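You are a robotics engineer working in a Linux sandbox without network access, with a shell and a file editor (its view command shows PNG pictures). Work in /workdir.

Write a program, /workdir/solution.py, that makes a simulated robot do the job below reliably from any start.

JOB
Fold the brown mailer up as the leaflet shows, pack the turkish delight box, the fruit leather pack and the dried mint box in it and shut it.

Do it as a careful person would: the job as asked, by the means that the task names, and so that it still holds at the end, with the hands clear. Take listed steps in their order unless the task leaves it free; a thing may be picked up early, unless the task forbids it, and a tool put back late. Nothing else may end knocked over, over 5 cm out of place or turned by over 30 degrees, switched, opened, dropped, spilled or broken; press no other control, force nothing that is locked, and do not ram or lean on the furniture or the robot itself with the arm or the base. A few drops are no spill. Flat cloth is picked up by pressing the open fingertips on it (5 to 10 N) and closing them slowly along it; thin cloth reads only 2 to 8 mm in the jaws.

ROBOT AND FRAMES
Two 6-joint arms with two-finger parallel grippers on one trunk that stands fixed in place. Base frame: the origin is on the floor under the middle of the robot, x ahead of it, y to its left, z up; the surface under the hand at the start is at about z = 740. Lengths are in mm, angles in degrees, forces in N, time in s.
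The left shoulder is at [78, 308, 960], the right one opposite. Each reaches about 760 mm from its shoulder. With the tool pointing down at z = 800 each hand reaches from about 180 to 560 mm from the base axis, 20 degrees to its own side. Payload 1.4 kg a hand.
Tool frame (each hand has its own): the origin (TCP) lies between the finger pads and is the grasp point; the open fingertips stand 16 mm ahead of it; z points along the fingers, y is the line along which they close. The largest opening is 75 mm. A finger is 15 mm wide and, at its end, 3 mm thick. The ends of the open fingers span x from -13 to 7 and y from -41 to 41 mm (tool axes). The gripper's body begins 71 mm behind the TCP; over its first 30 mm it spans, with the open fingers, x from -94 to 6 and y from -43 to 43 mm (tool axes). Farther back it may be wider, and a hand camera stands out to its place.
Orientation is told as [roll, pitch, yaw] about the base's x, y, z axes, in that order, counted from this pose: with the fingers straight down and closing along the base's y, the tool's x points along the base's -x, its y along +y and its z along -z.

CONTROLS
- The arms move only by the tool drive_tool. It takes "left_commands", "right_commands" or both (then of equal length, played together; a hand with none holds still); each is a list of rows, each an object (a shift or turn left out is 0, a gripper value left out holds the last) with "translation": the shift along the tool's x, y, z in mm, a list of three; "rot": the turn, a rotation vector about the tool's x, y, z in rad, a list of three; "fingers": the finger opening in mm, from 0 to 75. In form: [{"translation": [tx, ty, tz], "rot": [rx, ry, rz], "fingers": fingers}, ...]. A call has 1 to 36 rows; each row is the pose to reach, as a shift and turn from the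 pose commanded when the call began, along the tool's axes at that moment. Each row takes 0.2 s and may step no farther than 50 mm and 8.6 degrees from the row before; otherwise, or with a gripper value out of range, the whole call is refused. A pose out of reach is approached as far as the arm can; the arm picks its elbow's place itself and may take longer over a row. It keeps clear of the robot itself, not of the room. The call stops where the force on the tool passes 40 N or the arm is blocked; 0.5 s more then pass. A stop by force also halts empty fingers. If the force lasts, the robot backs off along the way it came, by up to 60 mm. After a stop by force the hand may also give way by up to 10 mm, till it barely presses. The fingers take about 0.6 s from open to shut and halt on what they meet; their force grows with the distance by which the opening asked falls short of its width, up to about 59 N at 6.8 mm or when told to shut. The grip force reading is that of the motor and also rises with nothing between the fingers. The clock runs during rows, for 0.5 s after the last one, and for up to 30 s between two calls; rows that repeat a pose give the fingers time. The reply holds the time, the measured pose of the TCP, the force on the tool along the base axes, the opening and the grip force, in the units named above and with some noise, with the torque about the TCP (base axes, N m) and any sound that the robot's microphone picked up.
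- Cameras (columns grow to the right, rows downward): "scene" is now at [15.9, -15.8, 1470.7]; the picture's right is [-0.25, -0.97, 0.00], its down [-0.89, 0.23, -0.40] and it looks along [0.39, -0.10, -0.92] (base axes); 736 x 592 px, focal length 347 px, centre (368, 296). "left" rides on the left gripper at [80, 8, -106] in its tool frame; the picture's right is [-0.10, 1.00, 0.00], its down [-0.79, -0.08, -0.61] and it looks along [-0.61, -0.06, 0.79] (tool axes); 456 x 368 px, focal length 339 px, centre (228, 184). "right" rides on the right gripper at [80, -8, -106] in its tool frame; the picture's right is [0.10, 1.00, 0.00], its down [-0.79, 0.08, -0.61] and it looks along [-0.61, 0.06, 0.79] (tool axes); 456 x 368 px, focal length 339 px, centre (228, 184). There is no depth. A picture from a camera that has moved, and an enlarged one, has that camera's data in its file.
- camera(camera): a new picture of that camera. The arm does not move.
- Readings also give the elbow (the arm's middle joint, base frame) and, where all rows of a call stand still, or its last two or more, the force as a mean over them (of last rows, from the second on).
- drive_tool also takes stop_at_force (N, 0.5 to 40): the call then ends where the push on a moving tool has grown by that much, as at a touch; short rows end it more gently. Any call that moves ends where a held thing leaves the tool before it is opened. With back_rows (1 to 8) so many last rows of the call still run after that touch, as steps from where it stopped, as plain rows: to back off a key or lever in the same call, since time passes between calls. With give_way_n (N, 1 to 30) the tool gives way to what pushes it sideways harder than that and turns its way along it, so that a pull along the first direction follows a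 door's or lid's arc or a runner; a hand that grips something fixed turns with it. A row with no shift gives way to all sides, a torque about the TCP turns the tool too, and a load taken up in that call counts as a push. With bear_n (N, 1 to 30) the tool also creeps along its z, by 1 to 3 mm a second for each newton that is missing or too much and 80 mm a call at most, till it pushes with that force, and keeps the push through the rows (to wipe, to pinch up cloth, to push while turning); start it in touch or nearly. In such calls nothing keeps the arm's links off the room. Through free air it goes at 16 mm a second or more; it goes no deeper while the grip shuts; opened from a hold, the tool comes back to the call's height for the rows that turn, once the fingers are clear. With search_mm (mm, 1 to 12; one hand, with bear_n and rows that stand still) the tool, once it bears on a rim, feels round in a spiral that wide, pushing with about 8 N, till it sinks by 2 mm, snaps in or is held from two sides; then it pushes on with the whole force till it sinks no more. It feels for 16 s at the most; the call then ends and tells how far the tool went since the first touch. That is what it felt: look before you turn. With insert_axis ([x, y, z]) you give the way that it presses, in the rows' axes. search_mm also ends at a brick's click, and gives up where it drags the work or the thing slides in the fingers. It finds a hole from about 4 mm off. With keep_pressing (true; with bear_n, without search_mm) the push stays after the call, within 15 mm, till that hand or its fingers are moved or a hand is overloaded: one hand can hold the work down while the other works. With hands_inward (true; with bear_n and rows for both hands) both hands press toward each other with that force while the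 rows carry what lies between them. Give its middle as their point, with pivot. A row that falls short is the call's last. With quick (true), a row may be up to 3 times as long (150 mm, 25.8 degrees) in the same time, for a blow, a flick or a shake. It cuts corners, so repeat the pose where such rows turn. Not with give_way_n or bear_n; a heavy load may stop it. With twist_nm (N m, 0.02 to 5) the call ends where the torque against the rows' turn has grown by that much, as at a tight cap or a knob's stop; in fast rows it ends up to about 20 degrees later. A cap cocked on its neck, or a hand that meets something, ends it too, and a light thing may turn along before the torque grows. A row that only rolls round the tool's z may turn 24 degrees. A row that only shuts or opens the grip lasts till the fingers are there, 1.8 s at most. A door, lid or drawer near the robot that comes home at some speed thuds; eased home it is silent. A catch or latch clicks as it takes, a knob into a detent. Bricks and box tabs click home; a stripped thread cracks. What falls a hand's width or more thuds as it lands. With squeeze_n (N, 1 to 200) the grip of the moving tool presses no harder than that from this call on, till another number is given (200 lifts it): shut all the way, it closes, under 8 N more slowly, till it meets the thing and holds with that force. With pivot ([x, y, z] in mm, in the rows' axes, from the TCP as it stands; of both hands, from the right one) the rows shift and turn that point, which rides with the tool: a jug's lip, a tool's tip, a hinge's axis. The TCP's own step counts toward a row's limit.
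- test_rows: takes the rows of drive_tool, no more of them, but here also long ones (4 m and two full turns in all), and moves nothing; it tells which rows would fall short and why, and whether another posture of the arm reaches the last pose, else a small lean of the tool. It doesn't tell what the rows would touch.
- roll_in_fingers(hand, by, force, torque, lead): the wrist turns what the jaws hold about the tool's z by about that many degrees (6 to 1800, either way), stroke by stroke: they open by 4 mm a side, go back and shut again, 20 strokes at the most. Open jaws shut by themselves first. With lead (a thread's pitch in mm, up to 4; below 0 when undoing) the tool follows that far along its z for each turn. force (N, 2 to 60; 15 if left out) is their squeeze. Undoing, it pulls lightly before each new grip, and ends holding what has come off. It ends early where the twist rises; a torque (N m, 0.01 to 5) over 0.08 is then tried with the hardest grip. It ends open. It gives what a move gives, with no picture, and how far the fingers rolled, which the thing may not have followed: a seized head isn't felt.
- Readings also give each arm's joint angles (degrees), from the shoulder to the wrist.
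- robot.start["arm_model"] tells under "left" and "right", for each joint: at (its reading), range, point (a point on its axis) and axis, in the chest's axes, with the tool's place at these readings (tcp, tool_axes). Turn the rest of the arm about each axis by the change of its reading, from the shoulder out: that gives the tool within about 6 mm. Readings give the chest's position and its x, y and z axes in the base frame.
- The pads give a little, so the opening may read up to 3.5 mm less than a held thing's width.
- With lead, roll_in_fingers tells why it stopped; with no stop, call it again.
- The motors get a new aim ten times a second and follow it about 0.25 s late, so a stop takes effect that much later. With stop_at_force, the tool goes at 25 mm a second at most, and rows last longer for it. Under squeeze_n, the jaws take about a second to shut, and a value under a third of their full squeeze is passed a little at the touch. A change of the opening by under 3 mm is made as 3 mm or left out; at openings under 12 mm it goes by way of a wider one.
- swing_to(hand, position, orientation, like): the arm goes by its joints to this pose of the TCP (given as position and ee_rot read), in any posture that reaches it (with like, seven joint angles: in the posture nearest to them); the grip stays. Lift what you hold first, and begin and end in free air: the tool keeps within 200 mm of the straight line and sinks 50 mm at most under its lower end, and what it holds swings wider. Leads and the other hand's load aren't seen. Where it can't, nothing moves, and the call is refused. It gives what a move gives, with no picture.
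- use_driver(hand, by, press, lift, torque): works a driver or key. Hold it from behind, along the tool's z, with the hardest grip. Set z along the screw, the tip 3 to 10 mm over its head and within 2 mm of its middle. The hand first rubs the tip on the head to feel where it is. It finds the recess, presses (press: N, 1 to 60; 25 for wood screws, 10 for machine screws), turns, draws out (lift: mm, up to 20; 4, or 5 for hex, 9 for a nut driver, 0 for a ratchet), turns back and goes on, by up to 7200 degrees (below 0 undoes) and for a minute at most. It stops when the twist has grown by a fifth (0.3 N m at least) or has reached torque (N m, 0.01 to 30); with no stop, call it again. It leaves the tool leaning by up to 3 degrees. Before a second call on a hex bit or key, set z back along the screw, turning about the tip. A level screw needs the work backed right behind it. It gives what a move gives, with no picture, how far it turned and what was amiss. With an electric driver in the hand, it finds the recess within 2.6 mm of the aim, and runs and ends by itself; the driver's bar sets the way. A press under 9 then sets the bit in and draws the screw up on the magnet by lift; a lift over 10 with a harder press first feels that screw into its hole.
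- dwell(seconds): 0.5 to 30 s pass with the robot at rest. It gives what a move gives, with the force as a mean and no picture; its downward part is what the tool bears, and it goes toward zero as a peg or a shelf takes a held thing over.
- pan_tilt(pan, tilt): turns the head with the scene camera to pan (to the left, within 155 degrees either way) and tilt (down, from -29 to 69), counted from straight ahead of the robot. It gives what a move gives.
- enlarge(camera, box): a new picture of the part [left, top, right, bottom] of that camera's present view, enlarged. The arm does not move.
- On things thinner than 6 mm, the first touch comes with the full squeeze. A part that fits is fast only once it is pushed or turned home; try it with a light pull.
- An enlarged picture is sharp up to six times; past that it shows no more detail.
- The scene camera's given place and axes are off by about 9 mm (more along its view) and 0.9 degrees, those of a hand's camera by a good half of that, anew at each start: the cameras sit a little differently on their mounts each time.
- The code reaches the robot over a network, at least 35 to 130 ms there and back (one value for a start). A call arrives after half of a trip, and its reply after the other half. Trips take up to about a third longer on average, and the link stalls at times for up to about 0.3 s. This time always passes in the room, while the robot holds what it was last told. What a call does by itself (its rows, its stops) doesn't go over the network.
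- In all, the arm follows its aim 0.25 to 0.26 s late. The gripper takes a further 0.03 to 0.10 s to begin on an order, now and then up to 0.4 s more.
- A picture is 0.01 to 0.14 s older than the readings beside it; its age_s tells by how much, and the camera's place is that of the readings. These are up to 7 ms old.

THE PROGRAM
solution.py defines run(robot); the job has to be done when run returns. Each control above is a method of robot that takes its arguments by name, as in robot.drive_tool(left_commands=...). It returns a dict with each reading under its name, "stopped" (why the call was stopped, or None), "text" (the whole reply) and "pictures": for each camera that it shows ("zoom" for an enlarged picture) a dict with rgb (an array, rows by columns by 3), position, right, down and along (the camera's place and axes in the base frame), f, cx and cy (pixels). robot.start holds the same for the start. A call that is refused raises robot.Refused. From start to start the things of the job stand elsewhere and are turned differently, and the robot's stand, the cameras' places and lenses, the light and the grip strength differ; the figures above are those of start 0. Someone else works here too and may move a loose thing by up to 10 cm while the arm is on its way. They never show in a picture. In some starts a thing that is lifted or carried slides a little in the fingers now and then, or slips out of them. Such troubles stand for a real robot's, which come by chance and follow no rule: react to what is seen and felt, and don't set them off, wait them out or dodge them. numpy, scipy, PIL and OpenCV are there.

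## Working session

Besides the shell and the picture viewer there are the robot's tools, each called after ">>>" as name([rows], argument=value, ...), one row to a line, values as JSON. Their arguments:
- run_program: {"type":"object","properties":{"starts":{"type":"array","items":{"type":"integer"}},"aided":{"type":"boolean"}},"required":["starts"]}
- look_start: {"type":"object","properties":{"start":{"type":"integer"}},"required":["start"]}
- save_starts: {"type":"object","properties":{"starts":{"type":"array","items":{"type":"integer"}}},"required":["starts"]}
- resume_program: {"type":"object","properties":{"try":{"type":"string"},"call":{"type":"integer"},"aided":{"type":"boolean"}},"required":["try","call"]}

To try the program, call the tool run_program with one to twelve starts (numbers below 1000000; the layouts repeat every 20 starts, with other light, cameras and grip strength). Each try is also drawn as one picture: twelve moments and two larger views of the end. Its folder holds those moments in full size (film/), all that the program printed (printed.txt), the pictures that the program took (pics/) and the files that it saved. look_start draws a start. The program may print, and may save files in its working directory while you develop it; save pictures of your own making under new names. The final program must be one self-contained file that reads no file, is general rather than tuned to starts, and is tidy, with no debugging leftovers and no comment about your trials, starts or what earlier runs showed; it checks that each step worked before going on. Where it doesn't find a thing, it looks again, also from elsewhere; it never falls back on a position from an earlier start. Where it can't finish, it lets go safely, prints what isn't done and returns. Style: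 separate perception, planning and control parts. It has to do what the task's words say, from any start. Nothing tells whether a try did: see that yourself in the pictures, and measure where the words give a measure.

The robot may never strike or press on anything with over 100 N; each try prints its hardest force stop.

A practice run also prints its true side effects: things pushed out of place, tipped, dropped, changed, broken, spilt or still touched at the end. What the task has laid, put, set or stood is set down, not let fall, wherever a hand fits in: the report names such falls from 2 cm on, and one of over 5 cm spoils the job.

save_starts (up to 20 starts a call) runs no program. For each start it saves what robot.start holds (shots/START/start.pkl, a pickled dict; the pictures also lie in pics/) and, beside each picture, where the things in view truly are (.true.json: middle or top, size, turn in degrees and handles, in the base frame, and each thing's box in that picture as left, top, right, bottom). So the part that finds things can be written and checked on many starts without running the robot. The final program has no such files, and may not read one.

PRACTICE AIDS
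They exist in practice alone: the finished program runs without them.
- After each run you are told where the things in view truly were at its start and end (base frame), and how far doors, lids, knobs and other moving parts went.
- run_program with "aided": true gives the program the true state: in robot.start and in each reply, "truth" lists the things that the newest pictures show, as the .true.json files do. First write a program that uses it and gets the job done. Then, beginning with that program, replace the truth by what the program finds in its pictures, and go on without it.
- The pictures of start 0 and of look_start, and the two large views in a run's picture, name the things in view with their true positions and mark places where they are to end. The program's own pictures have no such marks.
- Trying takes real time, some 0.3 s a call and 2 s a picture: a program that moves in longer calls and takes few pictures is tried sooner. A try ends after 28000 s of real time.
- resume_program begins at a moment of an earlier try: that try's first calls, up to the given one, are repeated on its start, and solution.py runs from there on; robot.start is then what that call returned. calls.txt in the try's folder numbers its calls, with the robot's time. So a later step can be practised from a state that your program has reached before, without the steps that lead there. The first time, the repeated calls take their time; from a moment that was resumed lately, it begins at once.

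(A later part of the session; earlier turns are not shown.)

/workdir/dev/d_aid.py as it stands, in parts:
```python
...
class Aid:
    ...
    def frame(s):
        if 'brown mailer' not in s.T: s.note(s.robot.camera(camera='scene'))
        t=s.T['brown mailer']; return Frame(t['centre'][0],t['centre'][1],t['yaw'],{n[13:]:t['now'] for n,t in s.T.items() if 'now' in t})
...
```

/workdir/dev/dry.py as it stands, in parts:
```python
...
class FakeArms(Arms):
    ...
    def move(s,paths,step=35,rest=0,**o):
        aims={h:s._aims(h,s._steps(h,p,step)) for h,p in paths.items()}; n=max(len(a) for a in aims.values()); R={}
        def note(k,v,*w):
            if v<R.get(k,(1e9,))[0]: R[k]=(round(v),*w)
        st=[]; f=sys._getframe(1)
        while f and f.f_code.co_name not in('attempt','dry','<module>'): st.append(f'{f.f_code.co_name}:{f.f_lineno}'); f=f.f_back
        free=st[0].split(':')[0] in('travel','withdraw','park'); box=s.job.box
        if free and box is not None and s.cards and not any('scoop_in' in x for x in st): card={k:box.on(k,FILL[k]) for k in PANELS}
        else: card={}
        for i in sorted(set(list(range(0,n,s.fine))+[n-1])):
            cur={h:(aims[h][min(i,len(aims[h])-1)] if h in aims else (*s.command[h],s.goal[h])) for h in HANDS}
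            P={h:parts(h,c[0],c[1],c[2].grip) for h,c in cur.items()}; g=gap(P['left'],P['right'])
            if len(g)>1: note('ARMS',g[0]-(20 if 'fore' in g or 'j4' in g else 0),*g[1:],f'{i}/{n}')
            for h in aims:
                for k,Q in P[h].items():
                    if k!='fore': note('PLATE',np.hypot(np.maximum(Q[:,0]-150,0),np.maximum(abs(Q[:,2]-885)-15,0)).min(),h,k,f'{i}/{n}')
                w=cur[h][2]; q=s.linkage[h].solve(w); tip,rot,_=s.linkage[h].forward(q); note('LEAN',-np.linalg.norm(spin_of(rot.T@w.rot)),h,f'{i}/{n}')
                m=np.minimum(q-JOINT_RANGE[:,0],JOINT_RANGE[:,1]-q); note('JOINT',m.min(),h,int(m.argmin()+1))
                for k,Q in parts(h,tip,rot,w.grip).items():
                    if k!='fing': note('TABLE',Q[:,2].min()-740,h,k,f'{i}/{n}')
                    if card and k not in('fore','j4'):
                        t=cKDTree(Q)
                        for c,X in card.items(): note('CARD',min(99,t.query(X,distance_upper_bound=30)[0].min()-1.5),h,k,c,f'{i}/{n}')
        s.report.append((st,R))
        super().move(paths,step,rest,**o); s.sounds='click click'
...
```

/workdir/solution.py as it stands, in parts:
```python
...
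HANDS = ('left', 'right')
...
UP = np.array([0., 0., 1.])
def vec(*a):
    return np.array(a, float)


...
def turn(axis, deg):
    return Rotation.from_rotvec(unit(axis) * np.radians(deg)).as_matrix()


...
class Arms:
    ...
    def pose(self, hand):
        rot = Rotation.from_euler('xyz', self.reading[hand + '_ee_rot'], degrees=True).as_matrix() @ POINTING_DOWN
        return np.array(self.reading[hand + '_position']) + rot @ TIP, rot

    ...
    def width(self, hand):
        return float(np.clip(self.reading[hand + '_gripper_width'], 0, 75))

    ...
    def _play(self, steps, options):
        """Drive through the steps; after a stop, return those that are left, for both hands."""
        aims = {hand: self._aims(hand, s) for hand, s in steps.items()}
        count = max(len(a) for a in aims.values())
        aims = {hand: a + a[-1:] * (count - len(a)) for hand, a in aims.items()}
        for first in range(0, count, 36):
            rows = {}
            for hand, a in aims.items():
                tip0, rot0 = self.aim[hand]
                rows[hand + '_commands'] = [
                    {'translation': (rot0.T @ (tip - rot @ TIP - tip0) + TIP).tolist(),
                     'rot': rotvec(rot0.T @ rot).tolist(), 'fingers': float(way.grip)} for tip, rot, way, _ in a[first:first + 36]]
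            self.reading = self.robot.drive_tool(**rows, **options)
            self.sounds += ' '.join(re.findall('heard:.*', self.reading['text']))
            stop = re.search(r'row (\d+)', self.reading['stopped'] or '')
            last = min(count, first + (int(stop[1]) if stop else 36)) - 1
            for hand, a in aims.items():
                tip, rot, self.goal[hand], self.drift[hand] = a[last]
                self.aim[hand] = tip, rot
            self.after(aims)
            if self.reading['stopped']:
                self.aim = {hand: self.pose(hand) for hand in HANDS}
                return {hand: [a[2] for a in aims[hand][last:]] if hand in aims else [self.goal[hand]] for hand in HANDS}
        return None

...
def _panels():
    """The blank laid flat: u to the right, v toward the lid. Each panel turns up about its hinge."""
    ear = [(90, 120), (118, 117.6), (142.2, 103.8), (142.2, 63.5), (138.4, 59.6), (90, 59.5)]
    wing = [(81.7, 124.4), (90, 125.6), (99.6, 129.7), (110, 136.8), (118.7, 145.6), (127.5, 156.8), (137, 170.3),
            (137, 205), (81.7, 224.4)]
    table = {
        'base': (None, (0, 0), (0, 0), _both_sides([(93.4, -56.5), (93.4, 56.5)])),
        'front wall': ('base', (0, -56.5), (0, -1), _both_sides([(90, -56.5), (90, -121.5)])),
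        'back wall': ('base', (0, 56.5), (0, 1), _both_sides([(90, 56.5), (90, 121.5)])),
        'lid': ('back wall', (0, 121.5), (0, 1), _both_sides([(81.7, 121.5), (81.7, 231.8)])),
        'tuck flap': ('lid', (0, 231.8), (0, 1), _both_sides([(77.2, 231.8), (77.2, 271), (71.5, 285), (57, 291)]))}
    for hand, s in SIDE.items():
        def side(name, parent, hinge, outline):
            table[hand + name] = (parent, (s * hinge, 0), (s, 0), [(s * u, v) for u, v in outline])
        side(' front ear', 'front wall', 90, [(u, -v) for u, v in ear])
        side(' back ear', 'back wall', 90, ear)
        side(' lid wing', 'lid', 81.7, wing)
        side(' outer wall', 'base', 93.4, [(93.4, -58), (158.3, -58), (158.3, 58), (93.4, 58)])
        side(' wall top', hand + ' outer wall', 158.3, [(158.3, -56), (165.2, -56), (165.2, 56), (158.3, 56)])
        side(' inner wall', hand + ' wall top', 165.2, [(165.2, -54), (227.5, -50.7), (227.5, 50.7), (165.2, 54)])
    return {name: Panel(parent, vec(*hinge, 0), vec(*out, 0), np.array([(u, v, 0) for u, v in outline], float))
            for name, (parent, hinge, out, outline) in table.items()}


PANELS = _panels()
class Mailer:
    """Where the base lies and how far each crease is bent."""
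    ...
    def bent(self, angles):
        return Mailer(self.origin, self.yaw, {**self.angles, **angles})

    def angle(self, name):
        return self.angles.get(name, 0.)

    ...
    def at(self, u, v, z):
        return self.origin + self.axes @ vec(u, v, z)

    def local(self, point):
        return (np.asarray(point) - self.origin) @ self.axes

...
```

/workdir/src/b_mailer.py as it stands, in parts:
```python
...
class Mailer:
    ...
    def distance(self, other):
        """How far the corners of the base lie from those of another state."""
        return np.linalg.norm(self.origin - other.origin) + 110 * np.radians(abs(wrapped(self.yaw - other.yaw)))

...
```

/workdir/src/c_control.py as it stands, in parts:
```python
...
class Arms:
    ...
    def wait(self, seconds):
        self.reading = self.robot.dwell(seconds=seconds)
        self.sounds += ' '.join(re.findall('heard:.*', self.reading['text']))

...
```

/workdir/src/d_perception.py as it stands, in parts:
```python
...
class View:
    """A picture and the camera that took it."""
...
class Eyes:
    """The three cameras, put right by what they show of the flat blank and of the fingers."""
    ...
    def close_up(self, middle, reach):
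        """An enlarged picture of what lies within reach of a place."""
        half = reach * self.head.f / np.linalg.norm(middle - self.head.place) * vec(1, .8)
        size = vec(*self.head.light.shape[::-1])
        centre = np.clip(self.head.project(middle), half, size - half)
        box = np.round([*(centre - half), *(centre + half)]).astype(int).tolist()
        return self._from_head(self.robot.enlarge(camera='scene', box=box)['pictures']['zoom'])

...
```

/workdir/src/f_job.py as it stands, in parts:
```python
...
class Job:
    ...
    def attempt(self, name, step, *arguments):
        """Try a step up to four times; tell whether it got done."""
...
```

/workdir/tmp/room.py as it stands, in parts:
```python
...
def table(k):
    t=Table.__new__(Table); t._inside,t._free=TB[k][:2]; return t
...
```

View /workdir/tmp/a.png

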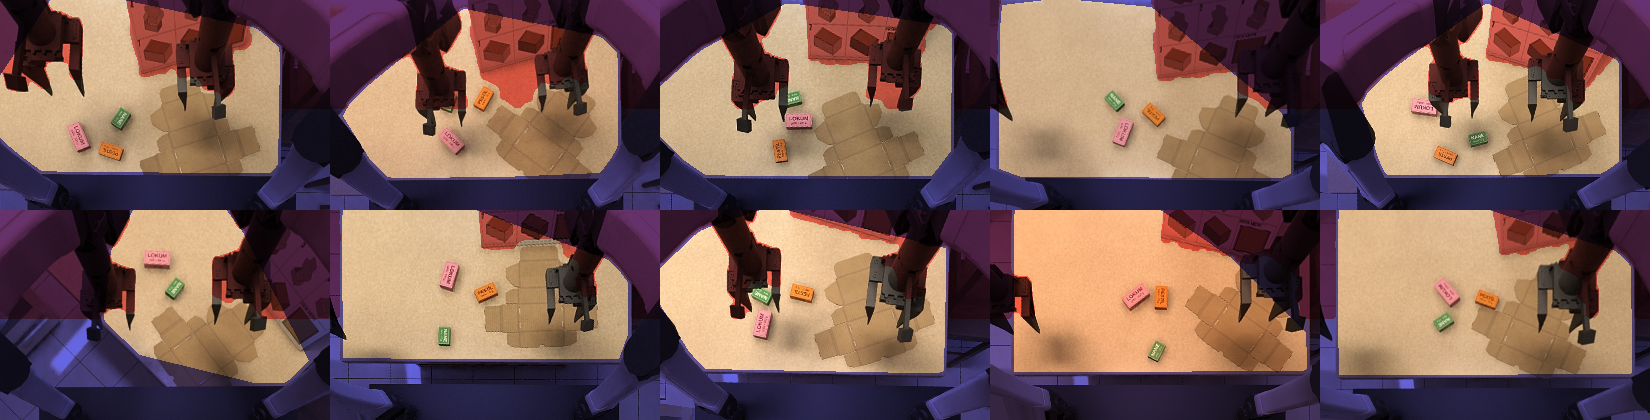

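```bash
cd /workdir; cat tmp/lay.py; python3 - <<'E'
import json
for k in (3,12,10):
    for t in json.load(open(f'/workdir/shots/{k}/pics/000_scene.true.json'))['things']:
        if not t['name'].startswith('brown mailer '): print(k,t)
E
```

```text
import pickle,json,sys,cv2
exec(open('/workdir/dev/c_control.py').read()); exec(open('/workdir/dev/b_model.py').read())
def tile(k,S=2.6):
    p=pickle.load(open(f'/workdir/shots/{k}/start.pkl','rb'))['pictures']['scene']
    xs=np.arange(900,100,-S); ys=np.arange(620,-560,-S); X,Y=np.meshgrid(xs,ys,indexing='ij'); d=np.stack([X,Y,np.full_like(X,740)],-1)-p['position']; z=d@p['along']
    im=cv2.remap(np.ascontiguousarray(np.asarray(p['rgb'],np.uint8)),(p['cx']+p['f']*(d@p['right'])/z).astype('f4'),(p['cy']+p['f']*(d@p['down'])/z).astype('f4'),cv2.INTER_LINEAR)
    px=lambda P: np.round(np.c_[(620-P[:,1])/S,(900-P[:,0])/S]).astype(np.int32)
    M=Mailer((390,0,740),-90)
    for n in PANELS: cv2.polylines(im,[px(M.on(n,PANELS[n].outline))],True,(255,0,0),1)
    for x in (350,430,510): cv2.polylines(im,[px(np.array([(x-26,350),(x+26,350),(x+26,450),(x-26,450)]))],True,(0,0,255),1)
    cv2.putText(im,str(k),(4,18),0,.6,(255,255,0),2); return im
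ks=[int(a) for a in sys.argv[1:]]; T=[tile(k) for k in ks]
cv2.imwrite('/workdir/tmp/a.png',np.vstack([np.hstack(T[i:i+4]) for i in range(0,len(T),4)])[:,:,::-1])
3 {'name': 'brown mailer', 'centre': [266.0, -143.0, 741.0], 'size': [186.0, 113.0, 3.0], 'yaw': -72.0, 'tilt': 0, 'foot_top_z': [740.0, 743.0], 'box': [384, 278, 482, 346]}
3 {'name': 'turkish delight box', 'centre': [329.0, 318.0, 751.0], 'size': [100.0, 52.0, 22.0], 'yaw': -157.0, 'tilt': 0, 'foot_top_z': [740.0, 762.0], 'box': [209, 256, 244, 304]}
3 {'name': 'fruit leather pack', 'centre': [278.0, 196.0, 749.0], 'size': [85.0, 48.0, 18.0], 'yaw': 72.0, 'tilt': 0, 'foot_top_z': [740.0, 758.0], 'box': [254, 286, 300, 320]}
3 {'name': 'dried mint box', 'centre': [401.0, 159.0, 749.0], 'size': [70.0, 45.0, 18.0], 'yaw': 147.0, 'tilt': 0, 'foot_top_z': [740.0, 758.0], 'box': [282, 237, 317, 271]}
12 {'name': 'brown mailer', 'centre': [237.0, -238.0, 741.0], 'size': [186.0, 113.0, 3.0], 'yaw': -112.0, 'tilt': 0, 'foot_top_z': [740.0, 743.0], 'box': [406, 317, 489, 369]}
12 {'name': 'turkish delight box', 'centre': [369.0, 126.0, 751.0], 'size': [100.0, 52.0, 22.0], 'yaw': 159.0, 'tilt': 0, 'foot_top_z': [740.0, 762.0], 'box': [276, 295, 310, 338]}
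12 {'name': 'fruit leather pack', 'centre': [442.0, 6.0, 749.0], 'size': [85.0, 48.0, 18.0], 'yaw': 48.0, 'tilt': 0, 'foot_top_z': [740.0, 758.0], 'box': [320, 269, 357, 300]}
12 {'name': 'dried mint box', 'centre': [494.0, 162.0, 749.0], 'size': [70.0, 45.0, 18.0], 'yaw': -136.0, 'tilt': 0, 'foot_top_z': [740.0, 758.0], 'box': [263, 262, 294, 289]}
10 {'name': 'brown mailer', 'centre': [295.0, -115.0, 741.0], 'size': [186.0, 113.0, 3.0], 'yaw': -144.0, 'tilt': 0, 'foot_top_z': [740.0, 743.0], 'box': [394, 301, 492, 399]}
10 {'name': 'turkish delight box', 'centre': [684.0, 36.0, 751.0], 'size': [100.0, 52.0, 22.0], 'yaw': -93.0, 'tilt': 0, 'foot_top_z': [740.0, 762.0], 'box': [361, 186, 402, 211]}
10 {'name': 'fruit leather pack', 'centre': [555.0, 239.0, 749.0], 'size': [85.0, 48.0, 18.0], 'yaw': -101.0, 'tilt': 0, 'foot_top_z': [740.0, 758.0]}
10 {'name': 'dried mint box', 'centre': [571.0, -32.0, 749.0], 'size': [70.0, 45.0, 18.0], 'yaw': 142.0, 'tilt': 0, 'foot_top_z': [740.0, 758.0], 'box': [391, 220, 423, 251]}
```

```bash
cd /workdir; cat > dev/overlay.py <<'E'

# ---------------------------------------------------------------- development overlay
import pickle, zlib, base64, sys, time, traceback
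np.set_printoptions(precision=1, suppress=True, linewidth=200)
def _enc(o):
    if isinstance(o, View): return ('View', dict(place=o.place, axes=o.axes, f=o.f, centre=o.centre, light=np.zeros(o.light.shape, np.uint8)))
    if isinstance(o, Mailer): return ('Mailer', (*o.pose, o.angles, o.origin[2] - TABLE))
    if isinstance(o, Proxy): return ('robot', None)
    if isinstance(o, tuple) and hasattr(o, '_fields'): return ('nt', type(o).__name__, [_enc(x) for x in o])
    if isinstance(o, (Job, Arms, Eyes, Table, Linkage)): return ('obj', type(o).__name__, {k: _enc(v) for k, v in vars(o).items() if k != 'reading' and not (isinstance(o, Eyes) and k == 'arms')})
    if isinstance(o, dict): return ('dict', {k: _enc(v) for k, v in o.items()})
    if isinstance(o, (list, tuple)): return (type(o).__name__, [_enc(x) for x in o])
    return ('raw', o)
def _dec(e, robot):
    k = e[0]
    if k == 'View': v = View.__new__(View); vars(v).update(e[1]); return v
    if k == 'Mailer': return Mailer(*e[1])
    if k == 'robot': return robot
    if k == 'nt':
        o = globals()[e[1]](*[_dec(x, robot) for x in e[2]])
        return [i for i in ITEMS if i.name == o.name][0] if e[1] == 'Item' else o
    if k == 'obj': c = globals()[e[1]]; o = c.__new__(c); vars(o).update({n: _dec(v, robot) for n, v in e[2].items()}); return o
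    if k == 'dict': return {n: _dec(v, robot) for n, v in e[1].items()}
    if k in ('list', 'tuple'): return {'list': list, 'tuple': tuple}[k](_dec(x, robot) for x in e[1])
    return e[1]
class Proxy:
    def __init__(s, robot):
        s._r, s.start, s.Refused, s.n, s.T, s.new, s.pic, s.frame, s.time, s.npic = robot, robot.start, robot.Refused, 0, {}, {}, None, None, robot.start['time_s'], 0
        s.note(robot.start)
    def note(s, r):
        s.time = r.get('time_s', s.time)
        if r.get('pictures'):
            s.new = {t['name']: t for t in r.get('truth', [])}; s.T.update(s.new)
    def __getattr__(s, name):
        def call(**k):
            s.n += 1; r = getattr(s._r, name)(**k); s.note(r)
            if name in ('camera', 'enlarge'): s.pic = list(r['pictures'].values())[0]
            if r.get('stopped'): print('   STOP', s.n, _where(), r['stopped'][:110])
            for h in re.findall('heard:.*', r.get('text', '')): print('   ', s.n, h[:60])
            return r
        return call
    def true_box(s):
        m = s.T['brown mailer']; p = vec(*m['centre'][:2], m['yaw'])
        if s.frame is not None:
            a, b = s.frame; d = b[2] - a[2]; p = vec(*(b[:2] + turn(UP, d)[:2, :2] @ (p[:2] - a[:2])), p[2] + d)
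        return Mailer(*p, {n[13:]: t['now'] for n, t in s.T.items() if 'now' in t and n.startswith('brown mailer ')})
def _where():
    f, st = sys._getframe(1), []
    while f and f.f_code.co_name not in ('attempt', 'run'):
        if f.f_code.co_name not in ('call', '_play', 'move', '_mailer', 'look', '<dictcomp>', 'peek'): st.append(f'{f.f_code.co_name}:{f.f_lineno}')
        f = f.f_back
    return '<'.join(st[:3])
def _short(n): return {'front wall': 'F', 'back wall': 'B', 'lid': 'lid', 'tuck flap': 'tuck'}.get(n) or ''.join(w[0] for w in n.split())
def _record(eyes, box, panels, tag):
    R = eyes.robot; p = R.pic; R.npic += 1
    pickle.dump(dict(pic={**p, 'rgb': cv2.imencode('.png', np.asarray(p['rgb'], np.uint8))[1]}, turn=eyes.head_turn, shift=eyes.head_shift, box=_enc(box), panels=panels, tag=tag,
                     truth=_enc(R.true_box()) if R.T else None, tilt=R.T and R.T['brown mailer']['tilt'], goals=_enc({h: (*eyes.arms.pose(h), eyes.arms.width(h)) for h in HANDS}),
                     linkage=_enc(eyes.arms.linkage)), open(f'look{R.n:04d}.pkl', 'wb'))
_mailer0, _level0 = Eyes.mailer, Eyes.level_head
def _mailer(self, box, panels):
    R = self.robot; t0 = time.process_time(); found = None
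    if TRUST == 'truth' and R.T:
        self.close_up(box.at(0, 10, 90) if box.angle('back wall') > 45 else box.at(0, 70, 0), 250 if box.angle('back wall') > 45 else 300)
    else:
        try: found = _mailer0(self, box, panels)
        except Failure:
            if not R.T or TRUST == 'vision': _record(self, box, panels, _where()); raise
    _record(self, box, panels, _where())
    if not R.T:
        print(f'  [{R.n}]', _where(), found.pose, *[f'{_short(n)}={found.angle(n):.0f}' for n in panels]); return found
    T = R.true_box(); A = {n: T.angle(n) for n in panels}
    if 'lid' in A and 'back wall' not in A: A['lid'] += T.angle('back wall') - box.angle('back wall')
    true = box.put(T.pose).bent(A); note = ''
    if found is not None:
        e = found.pose - true.pose; ea = {n: found.angle(n) - true.angle(n) for n in panels}
        bad = found.distance(true) > 6 or any(abs(v) > 8 for v in ea.values())
        note = f"{'BAD' if bad else 'err'} {e} " + ' '.join(f'{_short(n)}{v:+.0f}' for n, v in ea.items())
        if bad and TRUST == 'check': found = None
    elif TRUST != 'truth': note = 'UNSEEN'
    print(f'  [{R.n}]', _where(), T.pose, f"t{R.T['brown mailer']['tilt']}", *[f'{_short(n)}={T.angle(n):.0f}' for n in PANELS if n in panels or abs(T.angle(n) - box.angle(n)) > 7], note)
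    return found or true
def _level(self, box):
    R = self.robot; box = _level0(self, box)
    if R.T:
        m = R.T['brown mailer']; R.frame = vec(*m['centre'][:2], m['yaw']), box.pose; print('  head', self.head_turn, self.head_shift, 'frame', box.pose - R.frame[0], box.pose)
    return box
Eyes.mailer, Eyes.level_head = _mailer, _level
def peek(job, tag='', *panels, hand=None):
    R = job.eyes.robot; box = job.box
    job.eyes.close_up(box.at(0, 10, 70), 200); T = R.true_box()
    print(f'   ({R.n})', tag, T.pose - box.pose, f"t{R.T['brown mailer']['tilt']}", *[f'{_short(n)}={T.angle(n):.0f}' for n in panels],
          *[f"{h[0]}{T.local(job.arms.pose(h)[0])} e{T.axes.T @ (job.arms.pose(h)[0] - job.arms.goal[h].tip)} w{job.arms.width(h):.1f}" for h in ([hand] if hand else [])])
def run(robot):
    R = Proxy(robot)
    if STATE:
        e, R.n, R.frame, T = pickle.loads(zlib.decompress(base64.b64decode(STATE))); R.T = {**T, **R.T}
        job = _dec(e, R); job.eyes.arms = job.arms; job.arms.reading = robot.start; job.eyes.robot = R
    else: job = Job(R)
    steps = job.steps()
    try:
        for i in range(FIRST, LAST + 1):
            print(f'{i} {steps[i][0]} t={R.time:.0f}')
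            if RETRY: ok = job.attempt(*steps[i])
            else:
                try: steps[i][1](*steps[i][2:]); ok = True
                except Failure as f: print('FAILED', f, _where(), [f'{x.name}:{x.lineno}' for x in traceback.extract_tb(f.__traceback__)[1:4]]); ok = False
            if not ok: break
            job.arms.wait(.5)
            open(f'state{i + 1}_{R.n}.txt', 'wb').write(base64.b64encode(zlib.compress(pickle.dumps((_enc(job), R.n, R.frame, R.T)))))
            if i == 0:
                pickle.dump((job.table._inside, job.table._free, job.box.pose, job.items), open('table.pkl', 'wb')); print('  places', *[p.pose for p in job.places if isinstance(p, Mailer)], *job.items.values())
            if i == 3:
                for h in HANDS: print('  ', h, len(job.eyes.sightings[h]), job.arms.linkage[h].zero, job.arms.linkage[h].shoulder - job.arms.nominal[h].shoulder, job.eyes.mount_turn[h])
        else: print('REACHED', LAST, f't={R.time:.0f}')
        if job.box is not None and LAST > 0: job.eyes.close_up(job.box.at(0, 10, 60), 220)
    finally:
        if AWAY: R.pan_tilt(pan=150, tilt=-29); R.camera(camera='scene')
E
cat > mk.sh <<'E'
#!/bin/bash
# mk.sh            : the final program
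# mk.sh first last trust retry [try] : with the development overlay; resumes from that try's state before step `first`
cd /workdir; cat src/*.py > solution.py
if [ -n "$1" ]; then
 cat dev/overlay.py >> solution.py; echo "FIRST, LAST, TRUST, RETRY, AWAY = $1, $2, '$3', $4, ${AWAY:-0}" >> solution.py
 if [ -n "$5" ]; then f=$(ls runs/$5*/state$1_*.txt | head -1); echo "STATE = b'$(cat $f)'" >> solution.py; echo "resume $f"; else echo "STATE = None" >> solution.py; fi
 [ -f dev/patch.py ] && cat dev/patch.py >> solution.py
fi
python3 -m py_compile solution.py
E
AWAY=1 ./mk.sh 0 0 truth 0; ls runs | tail -3; ls runs/081_start7; head -5 runs/081_start7/calls.txt
```

```text
081_start2
081_start27
081_start7
cal.pkl
calls.txt
film
film.png
pics
printed.txt
solution.py
1 2.6 s drive_tool
2 3.8 s pan_tilt
3 3.9 s camera
4 4.0 s enlarge
5 9.3 s drive_tool
```

>>> run_program(starts=[12,3], aided=true)

```text
start 12: the program ran to its end; ended at 14 s after 14 calls; force stops 0; side effects: none; picture: runs/082_start12/film.png
truly, at the start (base frame, mm): brown mailer middle [237.0, -238.0, 741.0], turned -112.0 degrees; turkish delight box middle [369.0, 126.0, 751.0], turned 159.0 degrees; brown mailer inside top [241.0, -239.0, 743.0], turned -112.0 degrees; fruit leather pack middle [442.0, 6.0, 749.0], turned 48.0 degrees; dried mint box middle [494.0, 162.0, 749.0], turned -136.0 degrees; brown mailer back wall middle [320.0, -271.0, 741.0], turned to -0.0 degrees (shut 90.0, open 0.0); brown mailer left back ear middle [362.0, -164.0, 741.0], turned to 0.0 degrees (shut 90.0, open 0.0); brown mailer lid middle [401.0, -304.0, 741.0], turned to -0.0 degrees (shut 90.0, open 0.0); brown mailer right back ear middle [276.0, -377.0, 741.0], turned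 to 0.0 degrees (shut 90.0, open 0.0); brown mailer left outer wall middle [284.0, -121.0, 741.0], turned to -0.0 degrees (shut 90.0, open 0.0); brown mailer left lid wing middle [441.0, -206.0, 741.0], turned to 0.0 degrees (shut 90.0, open 0.0); brown mailer right outer wall middle [190.0, -355.0, 741.0], turned to -0.0 degrees (shut 90.0, open 0.0); brown mailer front wall middle [155.0, -205.0, 741.0], turned to 0.0 degrees (shut 90.0, open 0.0); brown mailer right lid wing middle [362.0, -402.0, 741.0], turned to 0.0 degrees (shut 90.0, open 0.0); brown mailer left wall top middle [298.0, -88.0, 741.0], turned to 0.0 degrees (shut 90.0, open 0.0); brown mailer right wall top middle [177.0, -388.0, 741.0], turned to 0.0 degrees (shut 90.0, open 0.0)
truly, at the end (base frame, mm): brown mailer middle [237.0, -238.0, 741.0], turned -112.0 degrees; brown mailer inside top [241.0, -239.0, 743.0], turned -112.0 degrees; fruit leather pack middle [442.0, 6.0, 749.0], turned 48.0 degrees; dried mint box middle [494.0, 162.0, 749.0], turned -136.0 degrees; brown mailer right back ear middle [276.0, -377.0, 741.0], turned to 0.0 degrees (shut 90.0, open 0.0); brown mailer right lid wing middle [362.0, -402.0, 741.0], turned to 0.0 degrees (shut 90.0, open 0.0); brown mailer back wall middle [320.0, -271.0, 741.0], turned to -0.0 degrees (shut 90.0, open 0.0); brown mailer right outer wall middle [190.0, -355.0, 741.0], turned to -0.0 degrees (shut 90.0, open 0.0); brown mailer lid middle [401.0, -304.0, 741.0], turned to -0.0 degrees (shut 90.0, open 0.0); brown mailer right wall top middle [177.0, -388.0, 741.0], turned to 0.0 degrees (shut 90.0, open 0.0); brown mailer right inner wall middle [164.0, -421.0, 741.0], turned to 0.0 degrees (shut 90.0, open 0.0); brown mailer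 tuck flap middle [479.0, -335.0, 741.0], turned to -0.0 degrees (shut 90.0, open 0.0); brown mailer left back ear middle [362.0, -164.0, 741.0], turned to 0.0 degrees (shut 90.0, open 0.0); brown mailer left lid wing middle [441.0, -206.0, 741.0], turned to 0.0 degrees (shut 90.0, open 0.0); brown mailer front wall middle [155.0, -205.0, 741.0], turned to 0.0 degrees (shut 90.0, open 0.0); brown mailer left outer wall middle [284.0, -121.0, 741.0], turned to -0.0 degrees (shut 90.0, open 0.0)
truly, parts that move: brown mailer back wall turns from 90 (shut) to 0 (open) degrees: -0 at the start, -0 to -0 on the way, -0 at the end; brown mailer left back ear turns from 90 (shut) to 0 (open) degrees: 0 at the start, 0 to 0 on the way, 0 at the end; brown mailer lid turns from 90 (shut) to 0 (open) degrees: -0 at the start, -0 to -0 on the way, -0 at the end; brown mailer right back ear turns from 90 (shut) to 0 (open) degrees: 0 at the start, 0 to 0 on the way, 0 at the end; brown mailer left outer wall turns from 90 (shut) to 0 (open) degrees: -0 at the start, -0 to -0 on the way, -0 at the end; brown mailer left lid wing turns from 90 (shut) to 0 (open) degrees: 0 at the start, 0 to 0 on the way, 0 at the end; brown mailer right outer wall turns from 90 (shut) to 0 (open) degrees: -0 at the start, -0 to -0 on the way, -0 at the end; brown mailer front wall turns from 90 (shut) to 0 (open) degrees: 0 at the start, 0 to 0 on the way, 0 at the end
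0 find the things t=0
  head [ 0.1 -0.4  0. ] [0.  0.  0.1] frame [-5.1 -0.1 -0.7] [ 231.9 -238.1 -112.7]
  places [390. -40. -88.] [350.   0. -90.] [390.   0. -90.] [370.5 124.3 159. ] [441.2   2.7  45. ] [496.6 158.9  42. ]
REACHED 0 t=10

start 3: the program ran to its end; ended at 14 s after 14 calls; force stops 0; side effects: none; picture: runs/082_start3/film.png
truly, at the start (base frame, mm): brown mailer middle [266.0, -143.0, 741.0], turned -72.0 degrees; turkish delight box middle [329.0, 318.0, 751.0], turned -157.0 degrees; brown mailer inside top [270.0, -142.0, 743.0], turned -72.0 degrees; fruit leather pack middle [278.0, 196.0, 749.0], turned 72.0 degrees; dried mint box middle [401.0, 159.0, 749.0], turned 147.0 degrees; brown mailer back wall middle [351.0, -116.0, 741.0], turned to -0.0 degrees (shut 90.0, open 0.0); brown mailer left back ear middle [314.0, -7.0, 741.0], turned to 0.0 degrees (shut 90.0, open 0.0); brown mailer lid middle [434.0, -89.0, 741.0], turned to -0.0 degrees (shut 90.0, open 0.0); brown mailer left outer wall middle [228.0, -23.0, 741.0], turned to -0.0 degrees (shut 90.0, open 0.0); brown mailer left lid wing middle [402.0, 12.0, 741.0], turned to 0.0 degrees (shut 90.0, open 0.0); brown mailer right back ear middle [385.0, -226.0, 741.0], turned to 0.0 degrees (shut 90.0, open 0.0); brown mailer left wall top middle [217.0, 11.0, 741.0], turned to 0.0 degrees (shut 90.0, open 0.0); brown mailer front wall middle [182.0, -171.0, 741.0], turned to 0.0 degrees (shut 90.0, open 0.0); brown mailer right outer wall middle [305.0, -263.0, 741.0], turned to -0.0 degrees (shut 90.0, open 0.0); brown mailer right lid wing middle [467.0, -190.0, 741.0], turned to 0.0 degrees (shut 90.0, open 0.0); brown mailer left inner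 wall middle [206.0, 44.0, 741.0], turned to 0.0 degrees (shut 90.0, open 0.0)
truly, at the end (base frame, mm): brown mailer middle [266.0, -143.0, 741.0], turned -72.0 degrees; turkish delight box middle [329.0, 318.0, 751.0], turned -157.0 degrees; brown mailer inside top [270.0, -142.0, 743.0], turned -72.0 degrees; fruit leather pack middle [278.0, 196.0, 749.0], turned 72.0 degrees; dried mint box middle [401.0, 159.0, 749.0], turned 147.0 degrees; brown mailer right inner wall middle [327.0, -331.0, 741.0], turned to 0.0 degrees (shut 90.0, open 0.0); brown mailer right wall top middle [316.0, -297.0, 741.0], turned to 0.0 degrees (shut 90.0, open 0.0); brown mailer right outer wall middle [305.0, -263.0, 741.0], turned to -0.0 degrees (shut 90.0, open 0.0); brown mailer right front ear middle [218.0, -280.0, 741.0], turned to -0.0 degrees (shut 90.0, open 0.0); brown mailer right back ear middle [385.0, -226.0, 741.0], turned to 0.0 degrees (shut 90.0, open 0.0); brown mailer front wall middle [182.0, -171.0, 741.0], turned to 0.0 degrees (shut 90.0, open 0.0); brown mailer right lid wing middle [467.0, -190.0, 741.0], turned to 0.0 degrees (shut 90.0, open 0.0); brown mailer back wall middle [351.0, -116.0, 741.0], turned to -0.0 degrees (shut 90.0, open 0.0)
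truly, parts that move: brown mailer back wall turns from 90 (shut) to 0 (open) degrees: -0 at the start, -0 to -0 on the way, -0 at the end; brown mailer left back ear turns from 90 (shut) to 0 (open) degrees: 0 at the start, 0 to 0 on the way, 0 at the end; brown mailer lid turns from 90 (shut) to 0 (open) degrees: -0 at the start, -0 to -0 on the way, -0 at the end; brown mailer left outer wall turns from 90 (shut) to 0 (open) degrees: -0 at the start, -0 to -0 on the way, -0 at the end; brown mailer left lid wing turns from 90 (shut) to 0 (open) degrees: 0 at the start, 0 to 0 on the way, 0 at the end; brown mailer right back ear turns from 90 (shut) to 0 (open) degrees: 0 at the start, 0 to 0 on the way, 0 at the end; brown mailer left wall top turns from 90 (shut) to 0 (open) degrees: 0 at the start, 0 to 0 on the way, 0 at the end; brown mailer front wall turns from 90 (shut) to 0 (open) degrees: 0 at the start, 0 to 0 on the way, 0 at the end
0 find the things t=0
  head [0.6 0.3 0. ] [  0.    0.  -21.6] frame [-5.6 15.5 -0.8] [ 260.4 -127.5  -72.8]
  places [390. -40. -88.] [350.   0. -90.] [390.   0. -90.] [331.1 336.4  23. ] [276.7 212.6  69. ] [401.  175.1 146. ]
REACHED 0 t=11
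```

>>> run_program(starts=[4,10,16,17], aided=true)

```text
start 4: the program ran to its end; ended at 13 s after 14 calls; force stops 0; side effects: none; picture: runs/083_start4/film.png
truly, at the start (base frame, mm): brown mailer middle [312.0, -175.0, 741.0], turned -127.0 degrees; turkish delight box middle [341.0, 176.0, 751.0], turned -136.0 degrees; brown mailer inside top [315.0, -178.0, 743.0], turned -127.0 degrees; fruit leather pack middle [511.0, 46.0, 749.0], turned -30.0 degrees; dried mint box middle [500.0, 186.0, 749.0], turned -21.0 degrees; brown mailer back wall middle [383.0, -230.0, 741.0], turned to -0.0 degrees (shut 90.0, open 0.0); brown mailer left back ear middle [451.0, -137.0, 741.0], turned to 0.0 degrees (shut 90.0, open 0.0); brown mailer left outer wall middle [388.0, -75.0, 741.0], turned to -0.0 degrees (shut 90.0, open 0.0); brown mailer front wall middle [241.0, -122.0, 741.0], turned to 0.0 degrees (shut 90.0, open 0.0); brown mailer lid middle [452.0, -283.0, 741.0], turned to -0.0 degrees (shut 90.0, open 0.0); brown mailer left wall top middle [410.0, -47.0, 741.0], turned to 0.0 degrees (shut 90.0, open 0.0); brown mailer right back ear middle [312.0, -320.0, 741.0], turned to 0.0 degrees (shut 90.0, open 0.0); brown mailer right outer wall middle [235.0, -276.0, 741.0], turned to -0.0 degrees (shut 90.0, open 0.0); brown mailer left front ear middle [312.0, -31.0, 741.0], turned to -0.0 degrees (shut 90.0, open 0.0); brown mailer left lid wing middle [517.0, -198.0, 741.0], turned to 0.0 degrees (shut 90.0, open 0.0); brown mailer left inner wall middle [431.0, -19.0, 741.0], turned to 0.0 degrees (shut 90.0, open 0.0)
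truly, at the end (base frame, mm): brown mailer middle [312.0, -175.0, 741.0], turned -127.0 degrees; turkish delight box middle [341.0, 176.0, 751.0], turned -136.0 degrees; brown mailer inside top [315.0, -178.0, 743.0], turned -127.0 degrees; fruit leather pack middle [511.0, 46.0, 749.0], turned -30.0 degrees; dried mint box middle [500.0, 186.0, 749.0], turned -21.0 degrees; brown mailer right back ear middle [312.0, -320.0, 741.0], turned to 0.0 degrees (shut 90.0, open 0.0); brown mailer right lid wing middle [388.0, -367.0, 741.0], turned to 0.0 degrees (shut 90.0, open 0.0); brown mailer right wall top middle [214.0, -304.0, 741.0], turned to 0.0 degrees (shut 90.0, open 0.0); brown mailer right outer wall middle [235.0, -276.0, 741.0], turned to -0.0 degrees (shut 90.0, open 0.0); brown mailer right inner wall middle [192.0, -332.0, 741.0], turned to 0.0 degrees (shut 90.0, open 0.0); brown mailer back wall middle [383.0, -230.0, 741.0], turned to -0.0 degrees (shut 90.0, open 0.0); brown mailer lid middle [452.0, -283.0, 741.0], turned to -0.0 degrees (shut 90.0, open 0.0); brown mailer right front ear middle [172.0, -214.0, 741.0], turned to -0.0 degrees (shut 90.0, open 0.0); brown mailer tuck flap middle [519.0, -333.0, 741.0], turned to -0.0 degrees (shut 90.0, open 0.0); brown mailer front wall middle [241.0, -122.0, 741.0], turned to 0.0 degrees (shut 90.0, open 0.0)
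truly, parts that move: brown mailer back wall turns from 90 (shut) to 0 (open) degrees: -0 at the start, -0 to -0 on the way, -0 at the end; brown mailer left back ear turns from 90 (shut) to 0 (open) degrees: 0 at the start, 0 to 0 on the way, 0 at the end; brown mailer left outer wall turns from 90 (shut) to 0 (open) degrees: -0 at the start, -0 to -0 on the way, -0 at the end; brown mailer front wall turns from 90 (shut) to 0 (open) degrees: 0 at the start, 0 to 0 on the way, 0 at the end; brown mailer lid turns from 90 (shut) to 0 (open) degrees: -0 at the start, -0 to -0 on the way, -0 at the end; brown mailer left wall top turns from 90 (shut) to 0 (open) degrees: 0 at the start, 0 to 0 on the way, 0 at the end; brown mailer right back ear turns from 90 (shut) to 0 (open) degrees: 0 at the start, 0 to 0 on the way, 0 at the end; brown mailer right outer wall turns from 90 (shut) to 0 (open) degrees: -0 at the start, -0 to -0 on the way, -0 at the end
0 find the things t=0
  head [ 0.3 -0.4  0. ] [0.  0.  7.1] frame [ 1.  -2.1  0.2] [ 313.  -177.1 -126.8]
  places [390. -40. -88.] [350.   0. -90.] [390.   0. -90.] [340.2 174.2  45. ] [510.7  45.5 152. ] [498.  186.9 162. ]
REACHED 0 t=10

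start 10: the program ran to its end; ended at 13 s after 14 calls; force stops 0; side effects: none; picture: runs/083_start10/film.png
truly, at the start (base frame, mm): brown mailer middle [295.0, -115.0, 741.0], turned -144.0 degrees; turkish delight box middle [684.0, 36.0, 751.0], turned -93.0 degrees; brown mailer inside top [297.0, -118.0, 743.0], turned -144.0 degrees; fruit leather pack middle [555.0, 239.0, 749.0], turned -101.0 degrees; dried mint box middle [571.0, -32.0, 749.0], turned 142.0 degrees; brown mailer left front ear middle [335.0, 24.0, 741.0], turned to -0.0 degrees (shut 90.0, open 0.0); brown mailer back wall middle [348.0, -186.0, 741.0], turned to -0.0 degrees (shut 90.0, open 0.0); brown mailer right back ear middle [254.0, -253.0, 741.0], turned to 0.0 degrees (shut 90.0, open 0.0); brown mailer right outer wall middle [194.0, -189.0, 741.0], turned to -0.0 degrees (shut 90.0, open 0.0); brown mailer front wall middle [242.0, -43.0, 741.0], turned to 0.0 degrees (shut 90.0, open 0.0); brown mailer lid middle [400.0, -256.0, 741.0], turned to -0.0 degrees (shut 90.0, open 0.0); brown mailer left back ear middle [439.0, -117.0, 741.0], turned to 0.0 degrees (shut 90.0, open 0.0); brown mailer left outer wall middle [396.0, -40.0, 741.0], turned to -0.0 degrees (shut 90.0, open 0.0); brown mailer right lid wing middle [315.0, -320.0, 741.0], turned to 0.0 degrees (shut 90.0, open 0.0); brown mailer left wall top middle [425.0, -18.0, 741.0], turned to 0.0 degrees (shut 90.0, open 0.0); brown mailer left inner wall middle [453.0, 3.0, 741.0], turned to 0.0 degrees (shut 90.0, open 0.0)
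truly, at the end (base frame, mm): brown mailer middle [295.0, -115.0, 741.0], turned -144.0 degrees; turkish delight box middle [684.0, 36.0, 751.0], turned -93.0 degrees; brown mailer inside top [297.0, -118.0, 743.0], turned -144.0 degrees; fruit leather pack middle [555.0, 239.0, 749.0], turned -101.0 degrees; dried mint box middle [571.0, -32.0, 749.0], turned 142.0 degrees; brown mailer right lid wing middle [315.0, -320.0, 741.0], turned to 0.0 degrees (shut 90.0, open 0.0); brown mailer right back ear middle [254.0, -253.0, 741.0], turned to 0.0 degrees (shut 90.0, open 0.0); brown mailer lid middle [400.0, -256.0, 741.0], turned to -0.0 degrees (shut 90.0, open 0.0); mailer leaflet middle [552.0, -472.0, 873.0], turned -143.0 degrees; brown mailer tuck flap middle [449.0, -324.0, 741.0], turned to -0.0 degrees (shut 90.0, open 0.0); brown mailer back wall middle [348.0, -186.0, 741.0], turned to -0.0 degrees (shut 90.0, open 0.0); brown mailer right outer wall middle [194.0, -189.0, 741.0], turned to -0.0 degrees (shut 90.0, open 0.0); brown mailer right wall top middle [165.0, -211.0, 741.0], turned to 0.0 degrees (shut 90.0, open 0.0); brown mailer right inner wall middle [136.0, -232.0, 741.0], turned to 0.0 degrees (shut 90.0, open 0.0); brown mailer left lid wing middle [485.0, -194.0, 741.0], turned to 0.0 degrees (shut 90.0, open 0.0)
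truly, parts that move: brown mailer left front ear turns from 90 (shut) to 0 (open) degrees: -0 at the start, -0 to -0 on the way, -0 at the end; brown mailer back wall turns from 90 (shut) to 0 (open) degrees: -0 at the start, -0 to -0 on the way, -0 at the end; brown mailer right back ear turns from 90 (shut) to 0 (open) degrees: 0 at the start, 0 to 0 on the way, 0 at the end; brown mailer right outer wall turns from 90 (shut) to 0 (open) degrees: -0 at the start, -0 to -0 on the way, -0 at the end; brown mailer front wall turns from 90 (shut) to 0 (open) degrees: 0 at the start, 0 to 0 on the way, 0 at the end; brown mailer lid turns from 90 (shut) to 0 (open) degrees: -0 at the start, -0 to -0 on the way, -0 at the end; brown mailer left back ear turns from 90 (shut) to 0 (open) degrees: 0 at the start, 0 to 0 on the way, 0 at the end; brown mailer left outer wall turns from 90 (shut) to 0 (open) degrees: -0 at the start, -0 to -0 on the way, -0 at the end
0 find the things t=0
  head [-0.1 -0.   0. ] [ 0.   0.  -5.2] frame [ 0.8 -9.8  1. ] [ 295.8 -124.8 -143. ]
  places [390. -40. -88.] [350.   0. -90.] [390.   0. -90.] [683.9  27.8  90. ] [553.1 228.9  77. ] [576.7 -43.5 146. ]
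REACHED 0 t=10

start 16: the program ran to its end; ended at 14 s after 14 calls; force stops 0; side effects: none; picture: runs/083_start16/film.png
truly, at the start (base frame, mm): brown mailer middle [322.0, -262.0, 741.0], turned -67.0 degrees; turkish delight box middle [467.0, 237.0, 751.0], turned 82.0 degrees; brown mailer inside top [326.0, -260.0, 743.0], turned -67.0 degrees; fruit leather pack middle [276.0, 155.0, 749.0], turned 66.0 degrees; dried mint box middle [341.0, 26.0, 749.0], turned -75.0 degrees; brown mailer left outer wall middle [274.0, -146.0, 741.0], turned to -0.0 degrees (shut 90.0, open 0.0); brown mailer left wall top middle [260.0, -113.0, 741.0], turned to 0.0 degrees (shut 90.0, open 0.0); brown mailer left back ear middle [359.0, -122.0, 741.0], turned to 0.0 degrees (shut 90.0, open 0.0); brown mailer left inner wall middle [246.0, -80.0, 741.0], turned to 0.0 degrees (shut 90.0, open 0.0); brown mailer left front ear middle [197.0, -190.0, 741.0], turned to -0.0 degrees (shut 90.0, open 0.0); brown mailer back wall middle [405.0, -227.0, 741.0], turned to -0.0 degrees (shut 90.0, open 0.0); brown mailer front wall middle [241.0, -296.0, 741.0], turned to 0.0 degrees (shut 90.0, open 0.0); brown mailer left lid wing middle [444.0, -96.0, 741.0], turned to 0.0 degrees (shut 90.0, open 0.0); brown mailer lid middle [485.0, -194.0, 741.0], turned to -0.0 degrees (shut 90.0, open 0.0); brown mailer right outer wall middle [371.0, -378.0, 741.0], turned to -0.0 degrees (shut 90.0, open 0.0); brown mailer right back ear middle [448.0, -334.0, 741.0], turned to 0.0 degrees (shut 90.0, open 0.0)
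truly, at the end (base frame, mm): brown mailer middle [322.0, -262.0, 741.0], turned -67.0 degrees; turkish delight box middle [467.0, 237.0, 751.0], turned 82.0 degrees; brown mailer inside top [326.0, -260.0, 743.0], turned -67.0 degrees; fruit leather pack middle [276.0, 155.0, 749.0], turned 66.0 degrees; dried mint box middle [341.0, 26.0, 749.0], turned -75.0 degrees; brown mailer right front ear middle [286.0, -402.0, 741.0], turned to -0.0 degrees (shut 90.0, open 0.0); brown mailer right outer wall middle [371.0, -378.0, 741.0], turned to -0.0 degrees (shut 90.0, open 0.0); brown mailer front wall middle [241.0, -296.0, 741.0], turned to 0.0 degrees (shut 90.0, open 0.0); brown mailer right wall top middle [385.0, -411.0, 741.0], turned to 0.0 degrees (shut 90.0, open 0.0); brown mailer right inner wall middle [399.0, -444.0, 741.0], turned to 0.0 degrees (shut 90.0, open 0.0); brown mailer right back ear middle [448.0, -334.0, 741.0], turned to 0.0 degrees (shut 90.0, open 0.0); brown mailer back wall middle [405.0, -227.0, 741.0], turned to -0.0 degrees (shut 90.0, open 0.0); brown mailer left front ear middle [197.0, -190.0, 741.0], turned to -0.0 degrees (shut 90.0, open 0.0); brown mailer left outer wall middle [274.0, -146.0, 741.0], turned to -0.0 degrees (shut 90.0, open 0.0); brown mailer right lid wing middle [526.0, -291.0, 741.0], turned to 0.0 degrees (shut 90.0, open 0.0); brown mailer left back ear middle [359.0, -122.0, 741.0], turned to 0.0 degrees (shut 90.0, open 0.0)
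truly, parts that move: brown mailer left outer wall turns from 90 (shut) to 0 (open) degrees: -0 at the start, -0 to -0 on the way, -0 at the end; brown mailer left wall top turns from 90 (shut) to 0 (open) degrees: 0 at the start, 0 to 0 on the way, 0 at the end; brown mailer left back ear turns from 90 (shut) to 0 (open) degrees: 0 at the start, 0 to 0 on the way, 0 at the end; brown mailer left inner wall turns from 90 (shut) to 0 (open) degrees: 0 at the start, 0 to 0 on the way, 0 at the end; brown mailer left front ear turns from 90 (shut) to 0 (open) degrees: -0 at the start, -0 to -0 on the way, -0 at the end; brown mailer back wall turns from 90 (shut) to 0 (open) degrees: -0 at the start, -0 to -0 on the way, -0 at the end; brown mailer front wall turns from 90 (shut) to 0 (open) degrees: 0 at the start, 0 to 0 on the way, 0 at the end; brown mailer left lid wing turns from 90 (shut) to 0 (open) degrees: 0 at the start, 0 to 0 on the way, 0 at the end
0 find the things t=0
  head [ 0.1 -0.1  0. ] [0.  0.  7.3] frame [3.8 2.4 0.1] [ 325.8 -259.6  -66.9]
  places [390. -40. -88.] [350.   0. -90.] [390.   0. -90.] [471.1 239.5  81. ] [277.4 156.   64. ] [345.1  27.4 104. ]
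REACHED 0 t=11

start 17: the program ran to its end; ended at 14 s after 14 calls; force stops 0; side effects: none; picture: runs/083_start17/film.png
truly, at the start (base frame, mm): brown mailer middle [463.0, -186.0, 741.0], turned -88.0 degrees; turkish delight box middle [621.0, 185.0, 751.0], turned 163.0 degrees; brown mailer inside top [467.0, -186.0, 743.0], turned -88.0 degrees; fruit leather pack middle [557.0, 38.0, 749.0], turned -66.0 degrees; dried mint box middle [380.0, 206.0, 749.0], turned 178.0 degrees; brown mailer front wall middle [375.0, -190.0, 741.0], turned to 0.0 degrees (shut 90.0, open 0.0); brown mailer right front ear middle [380.0, -305.0, 741.0], turned to -0.0 degrees (shut 90.0, open 0.0); brown mailer left front ear middle [371.0, -75.0, 741.0], turned to -0.0 degrees (shut 90.0, open 0.0); brown mailer right outer wall middle [468.0, -312.0, 741.0], turned to -0.0 degrees (shut 90.0, open 0.0); brown mailer left outer wall middle [458.0, -60.0, 741.0], turned to -0.0 degrees (shut 90.0, open 0.0); brown mailer right wall top middle [470.0, -348.0, 741.0], turned to 0.0 degrees (shut 90.0, open 0.0); brown mailer back wall middle [552.0, -183.0, 741.0], turned to -0.0 degrees (shut 90.0, open 0.0); brown mailer left wall top middle [457.0, -25.0, 741.0], turned to 0.0 degrees (shut 90.0, open 0.0); brown mailer right inner wall middle [471.0, -383.0, 741.0], turned to 0.0 degrees (shut 90.0, open 0.0); brown mailer right back ear middle [555.0, -298.0, 741.0], turned to 0.0 degrees (shut 90.0, open 0.0); brown mailer left inner wall middle [455.0, 11.0, 741.0], turned to 0.0 degrees (shut 90.0, open 0.0)
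truly, at the end (base frame, mm): brown mailer middle [463.0, -186.0, 741.0], turned -88.0 degrees; turkish delight box middle [621.0, 185.0, 751.0], turned 163.0 degrees; brown mailer inside top [467.0, -186.0, 743.0], turned -88.0 degrees; fruit leather pack middle [557.0, 38.0, 749.0], turned -66.0 degrees; dried mint box middle [380.0, 206.0, 749.0], turned 178.0 degrees; brown mailer right front ear middle [380.0, -305.0, 741.0], turned to -0.0 degrees (shut 90.0, open 0.0); brown mailer right wall top middle [470.0, -348.0, 741.0], turned to 0.0 degrees (shut 90.0, open 0.0); brown mailer right inner wall middle [471.0, -383.0, 741.0], turned to 0.0 degrees (shut 90.0, open 0.0); brown mailer right outer wall middle [468.0, -312.0, 741.0], turned to -0.0 degrees (shut 90.0, open 0.0); brown mailer front wall middle [375.0, -190.0, 741.0], turned to 0.0 degrees (shut 90.0, open 0.0)
truly, parts that move: brown mailer front wall turns from 90 (shut) to 0 (open) degrees: 0 at the start, 0 to 0 on the way, 0 at the end; brown mailer right front ear turns from 90 (shut) to 0 (open) degrees: -0 at the start, -0 to -0 on the way, -0 at the end; brown mailer left front ear turns from 90 (shut) to 0 (open) degrees: -0 at the start, -0 to -0 on the way, -0 at the end; brown mailer right outer wall turns from 90 (shut) to 0 (open) degrees: -0 at the start, -0 to -0 on the way, -0 at the end; brown mailer left outer wall turns from 90 (shut) to 0 (open) degrees: -0 at the start, -0 to -0 on the way, -0 at the end; brown mailer right wall top turns from 90 (shut) to 0 (open) degrees: 0 at the start, 0 to 0 on the way, 0 at the end; brown mailer back wall turns from 90 (shut) to 0 (open) degrees: -0 at the start, -0 to -0 on the way, -0 at the end; brown mailer left wall top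 turns from 90 (shut) to 0 (open) degrees: 0 at the start, 0 to 0 on the way, 0 at the end
0 find the things t=0
  head [ 0.  -0.3  0. ] [ 0.   0.  13.5] frame [11.3  0.3  0. ] [ 474.3 -185.7  -88. ]
  places [390. -40. -88.] [350.   0. -90.] [390.   0. -90.] [636.  184.2 165. ] [570.2  37.6 112. ] [398.4 204.9   0. ]
REACHED 0 t=10
```

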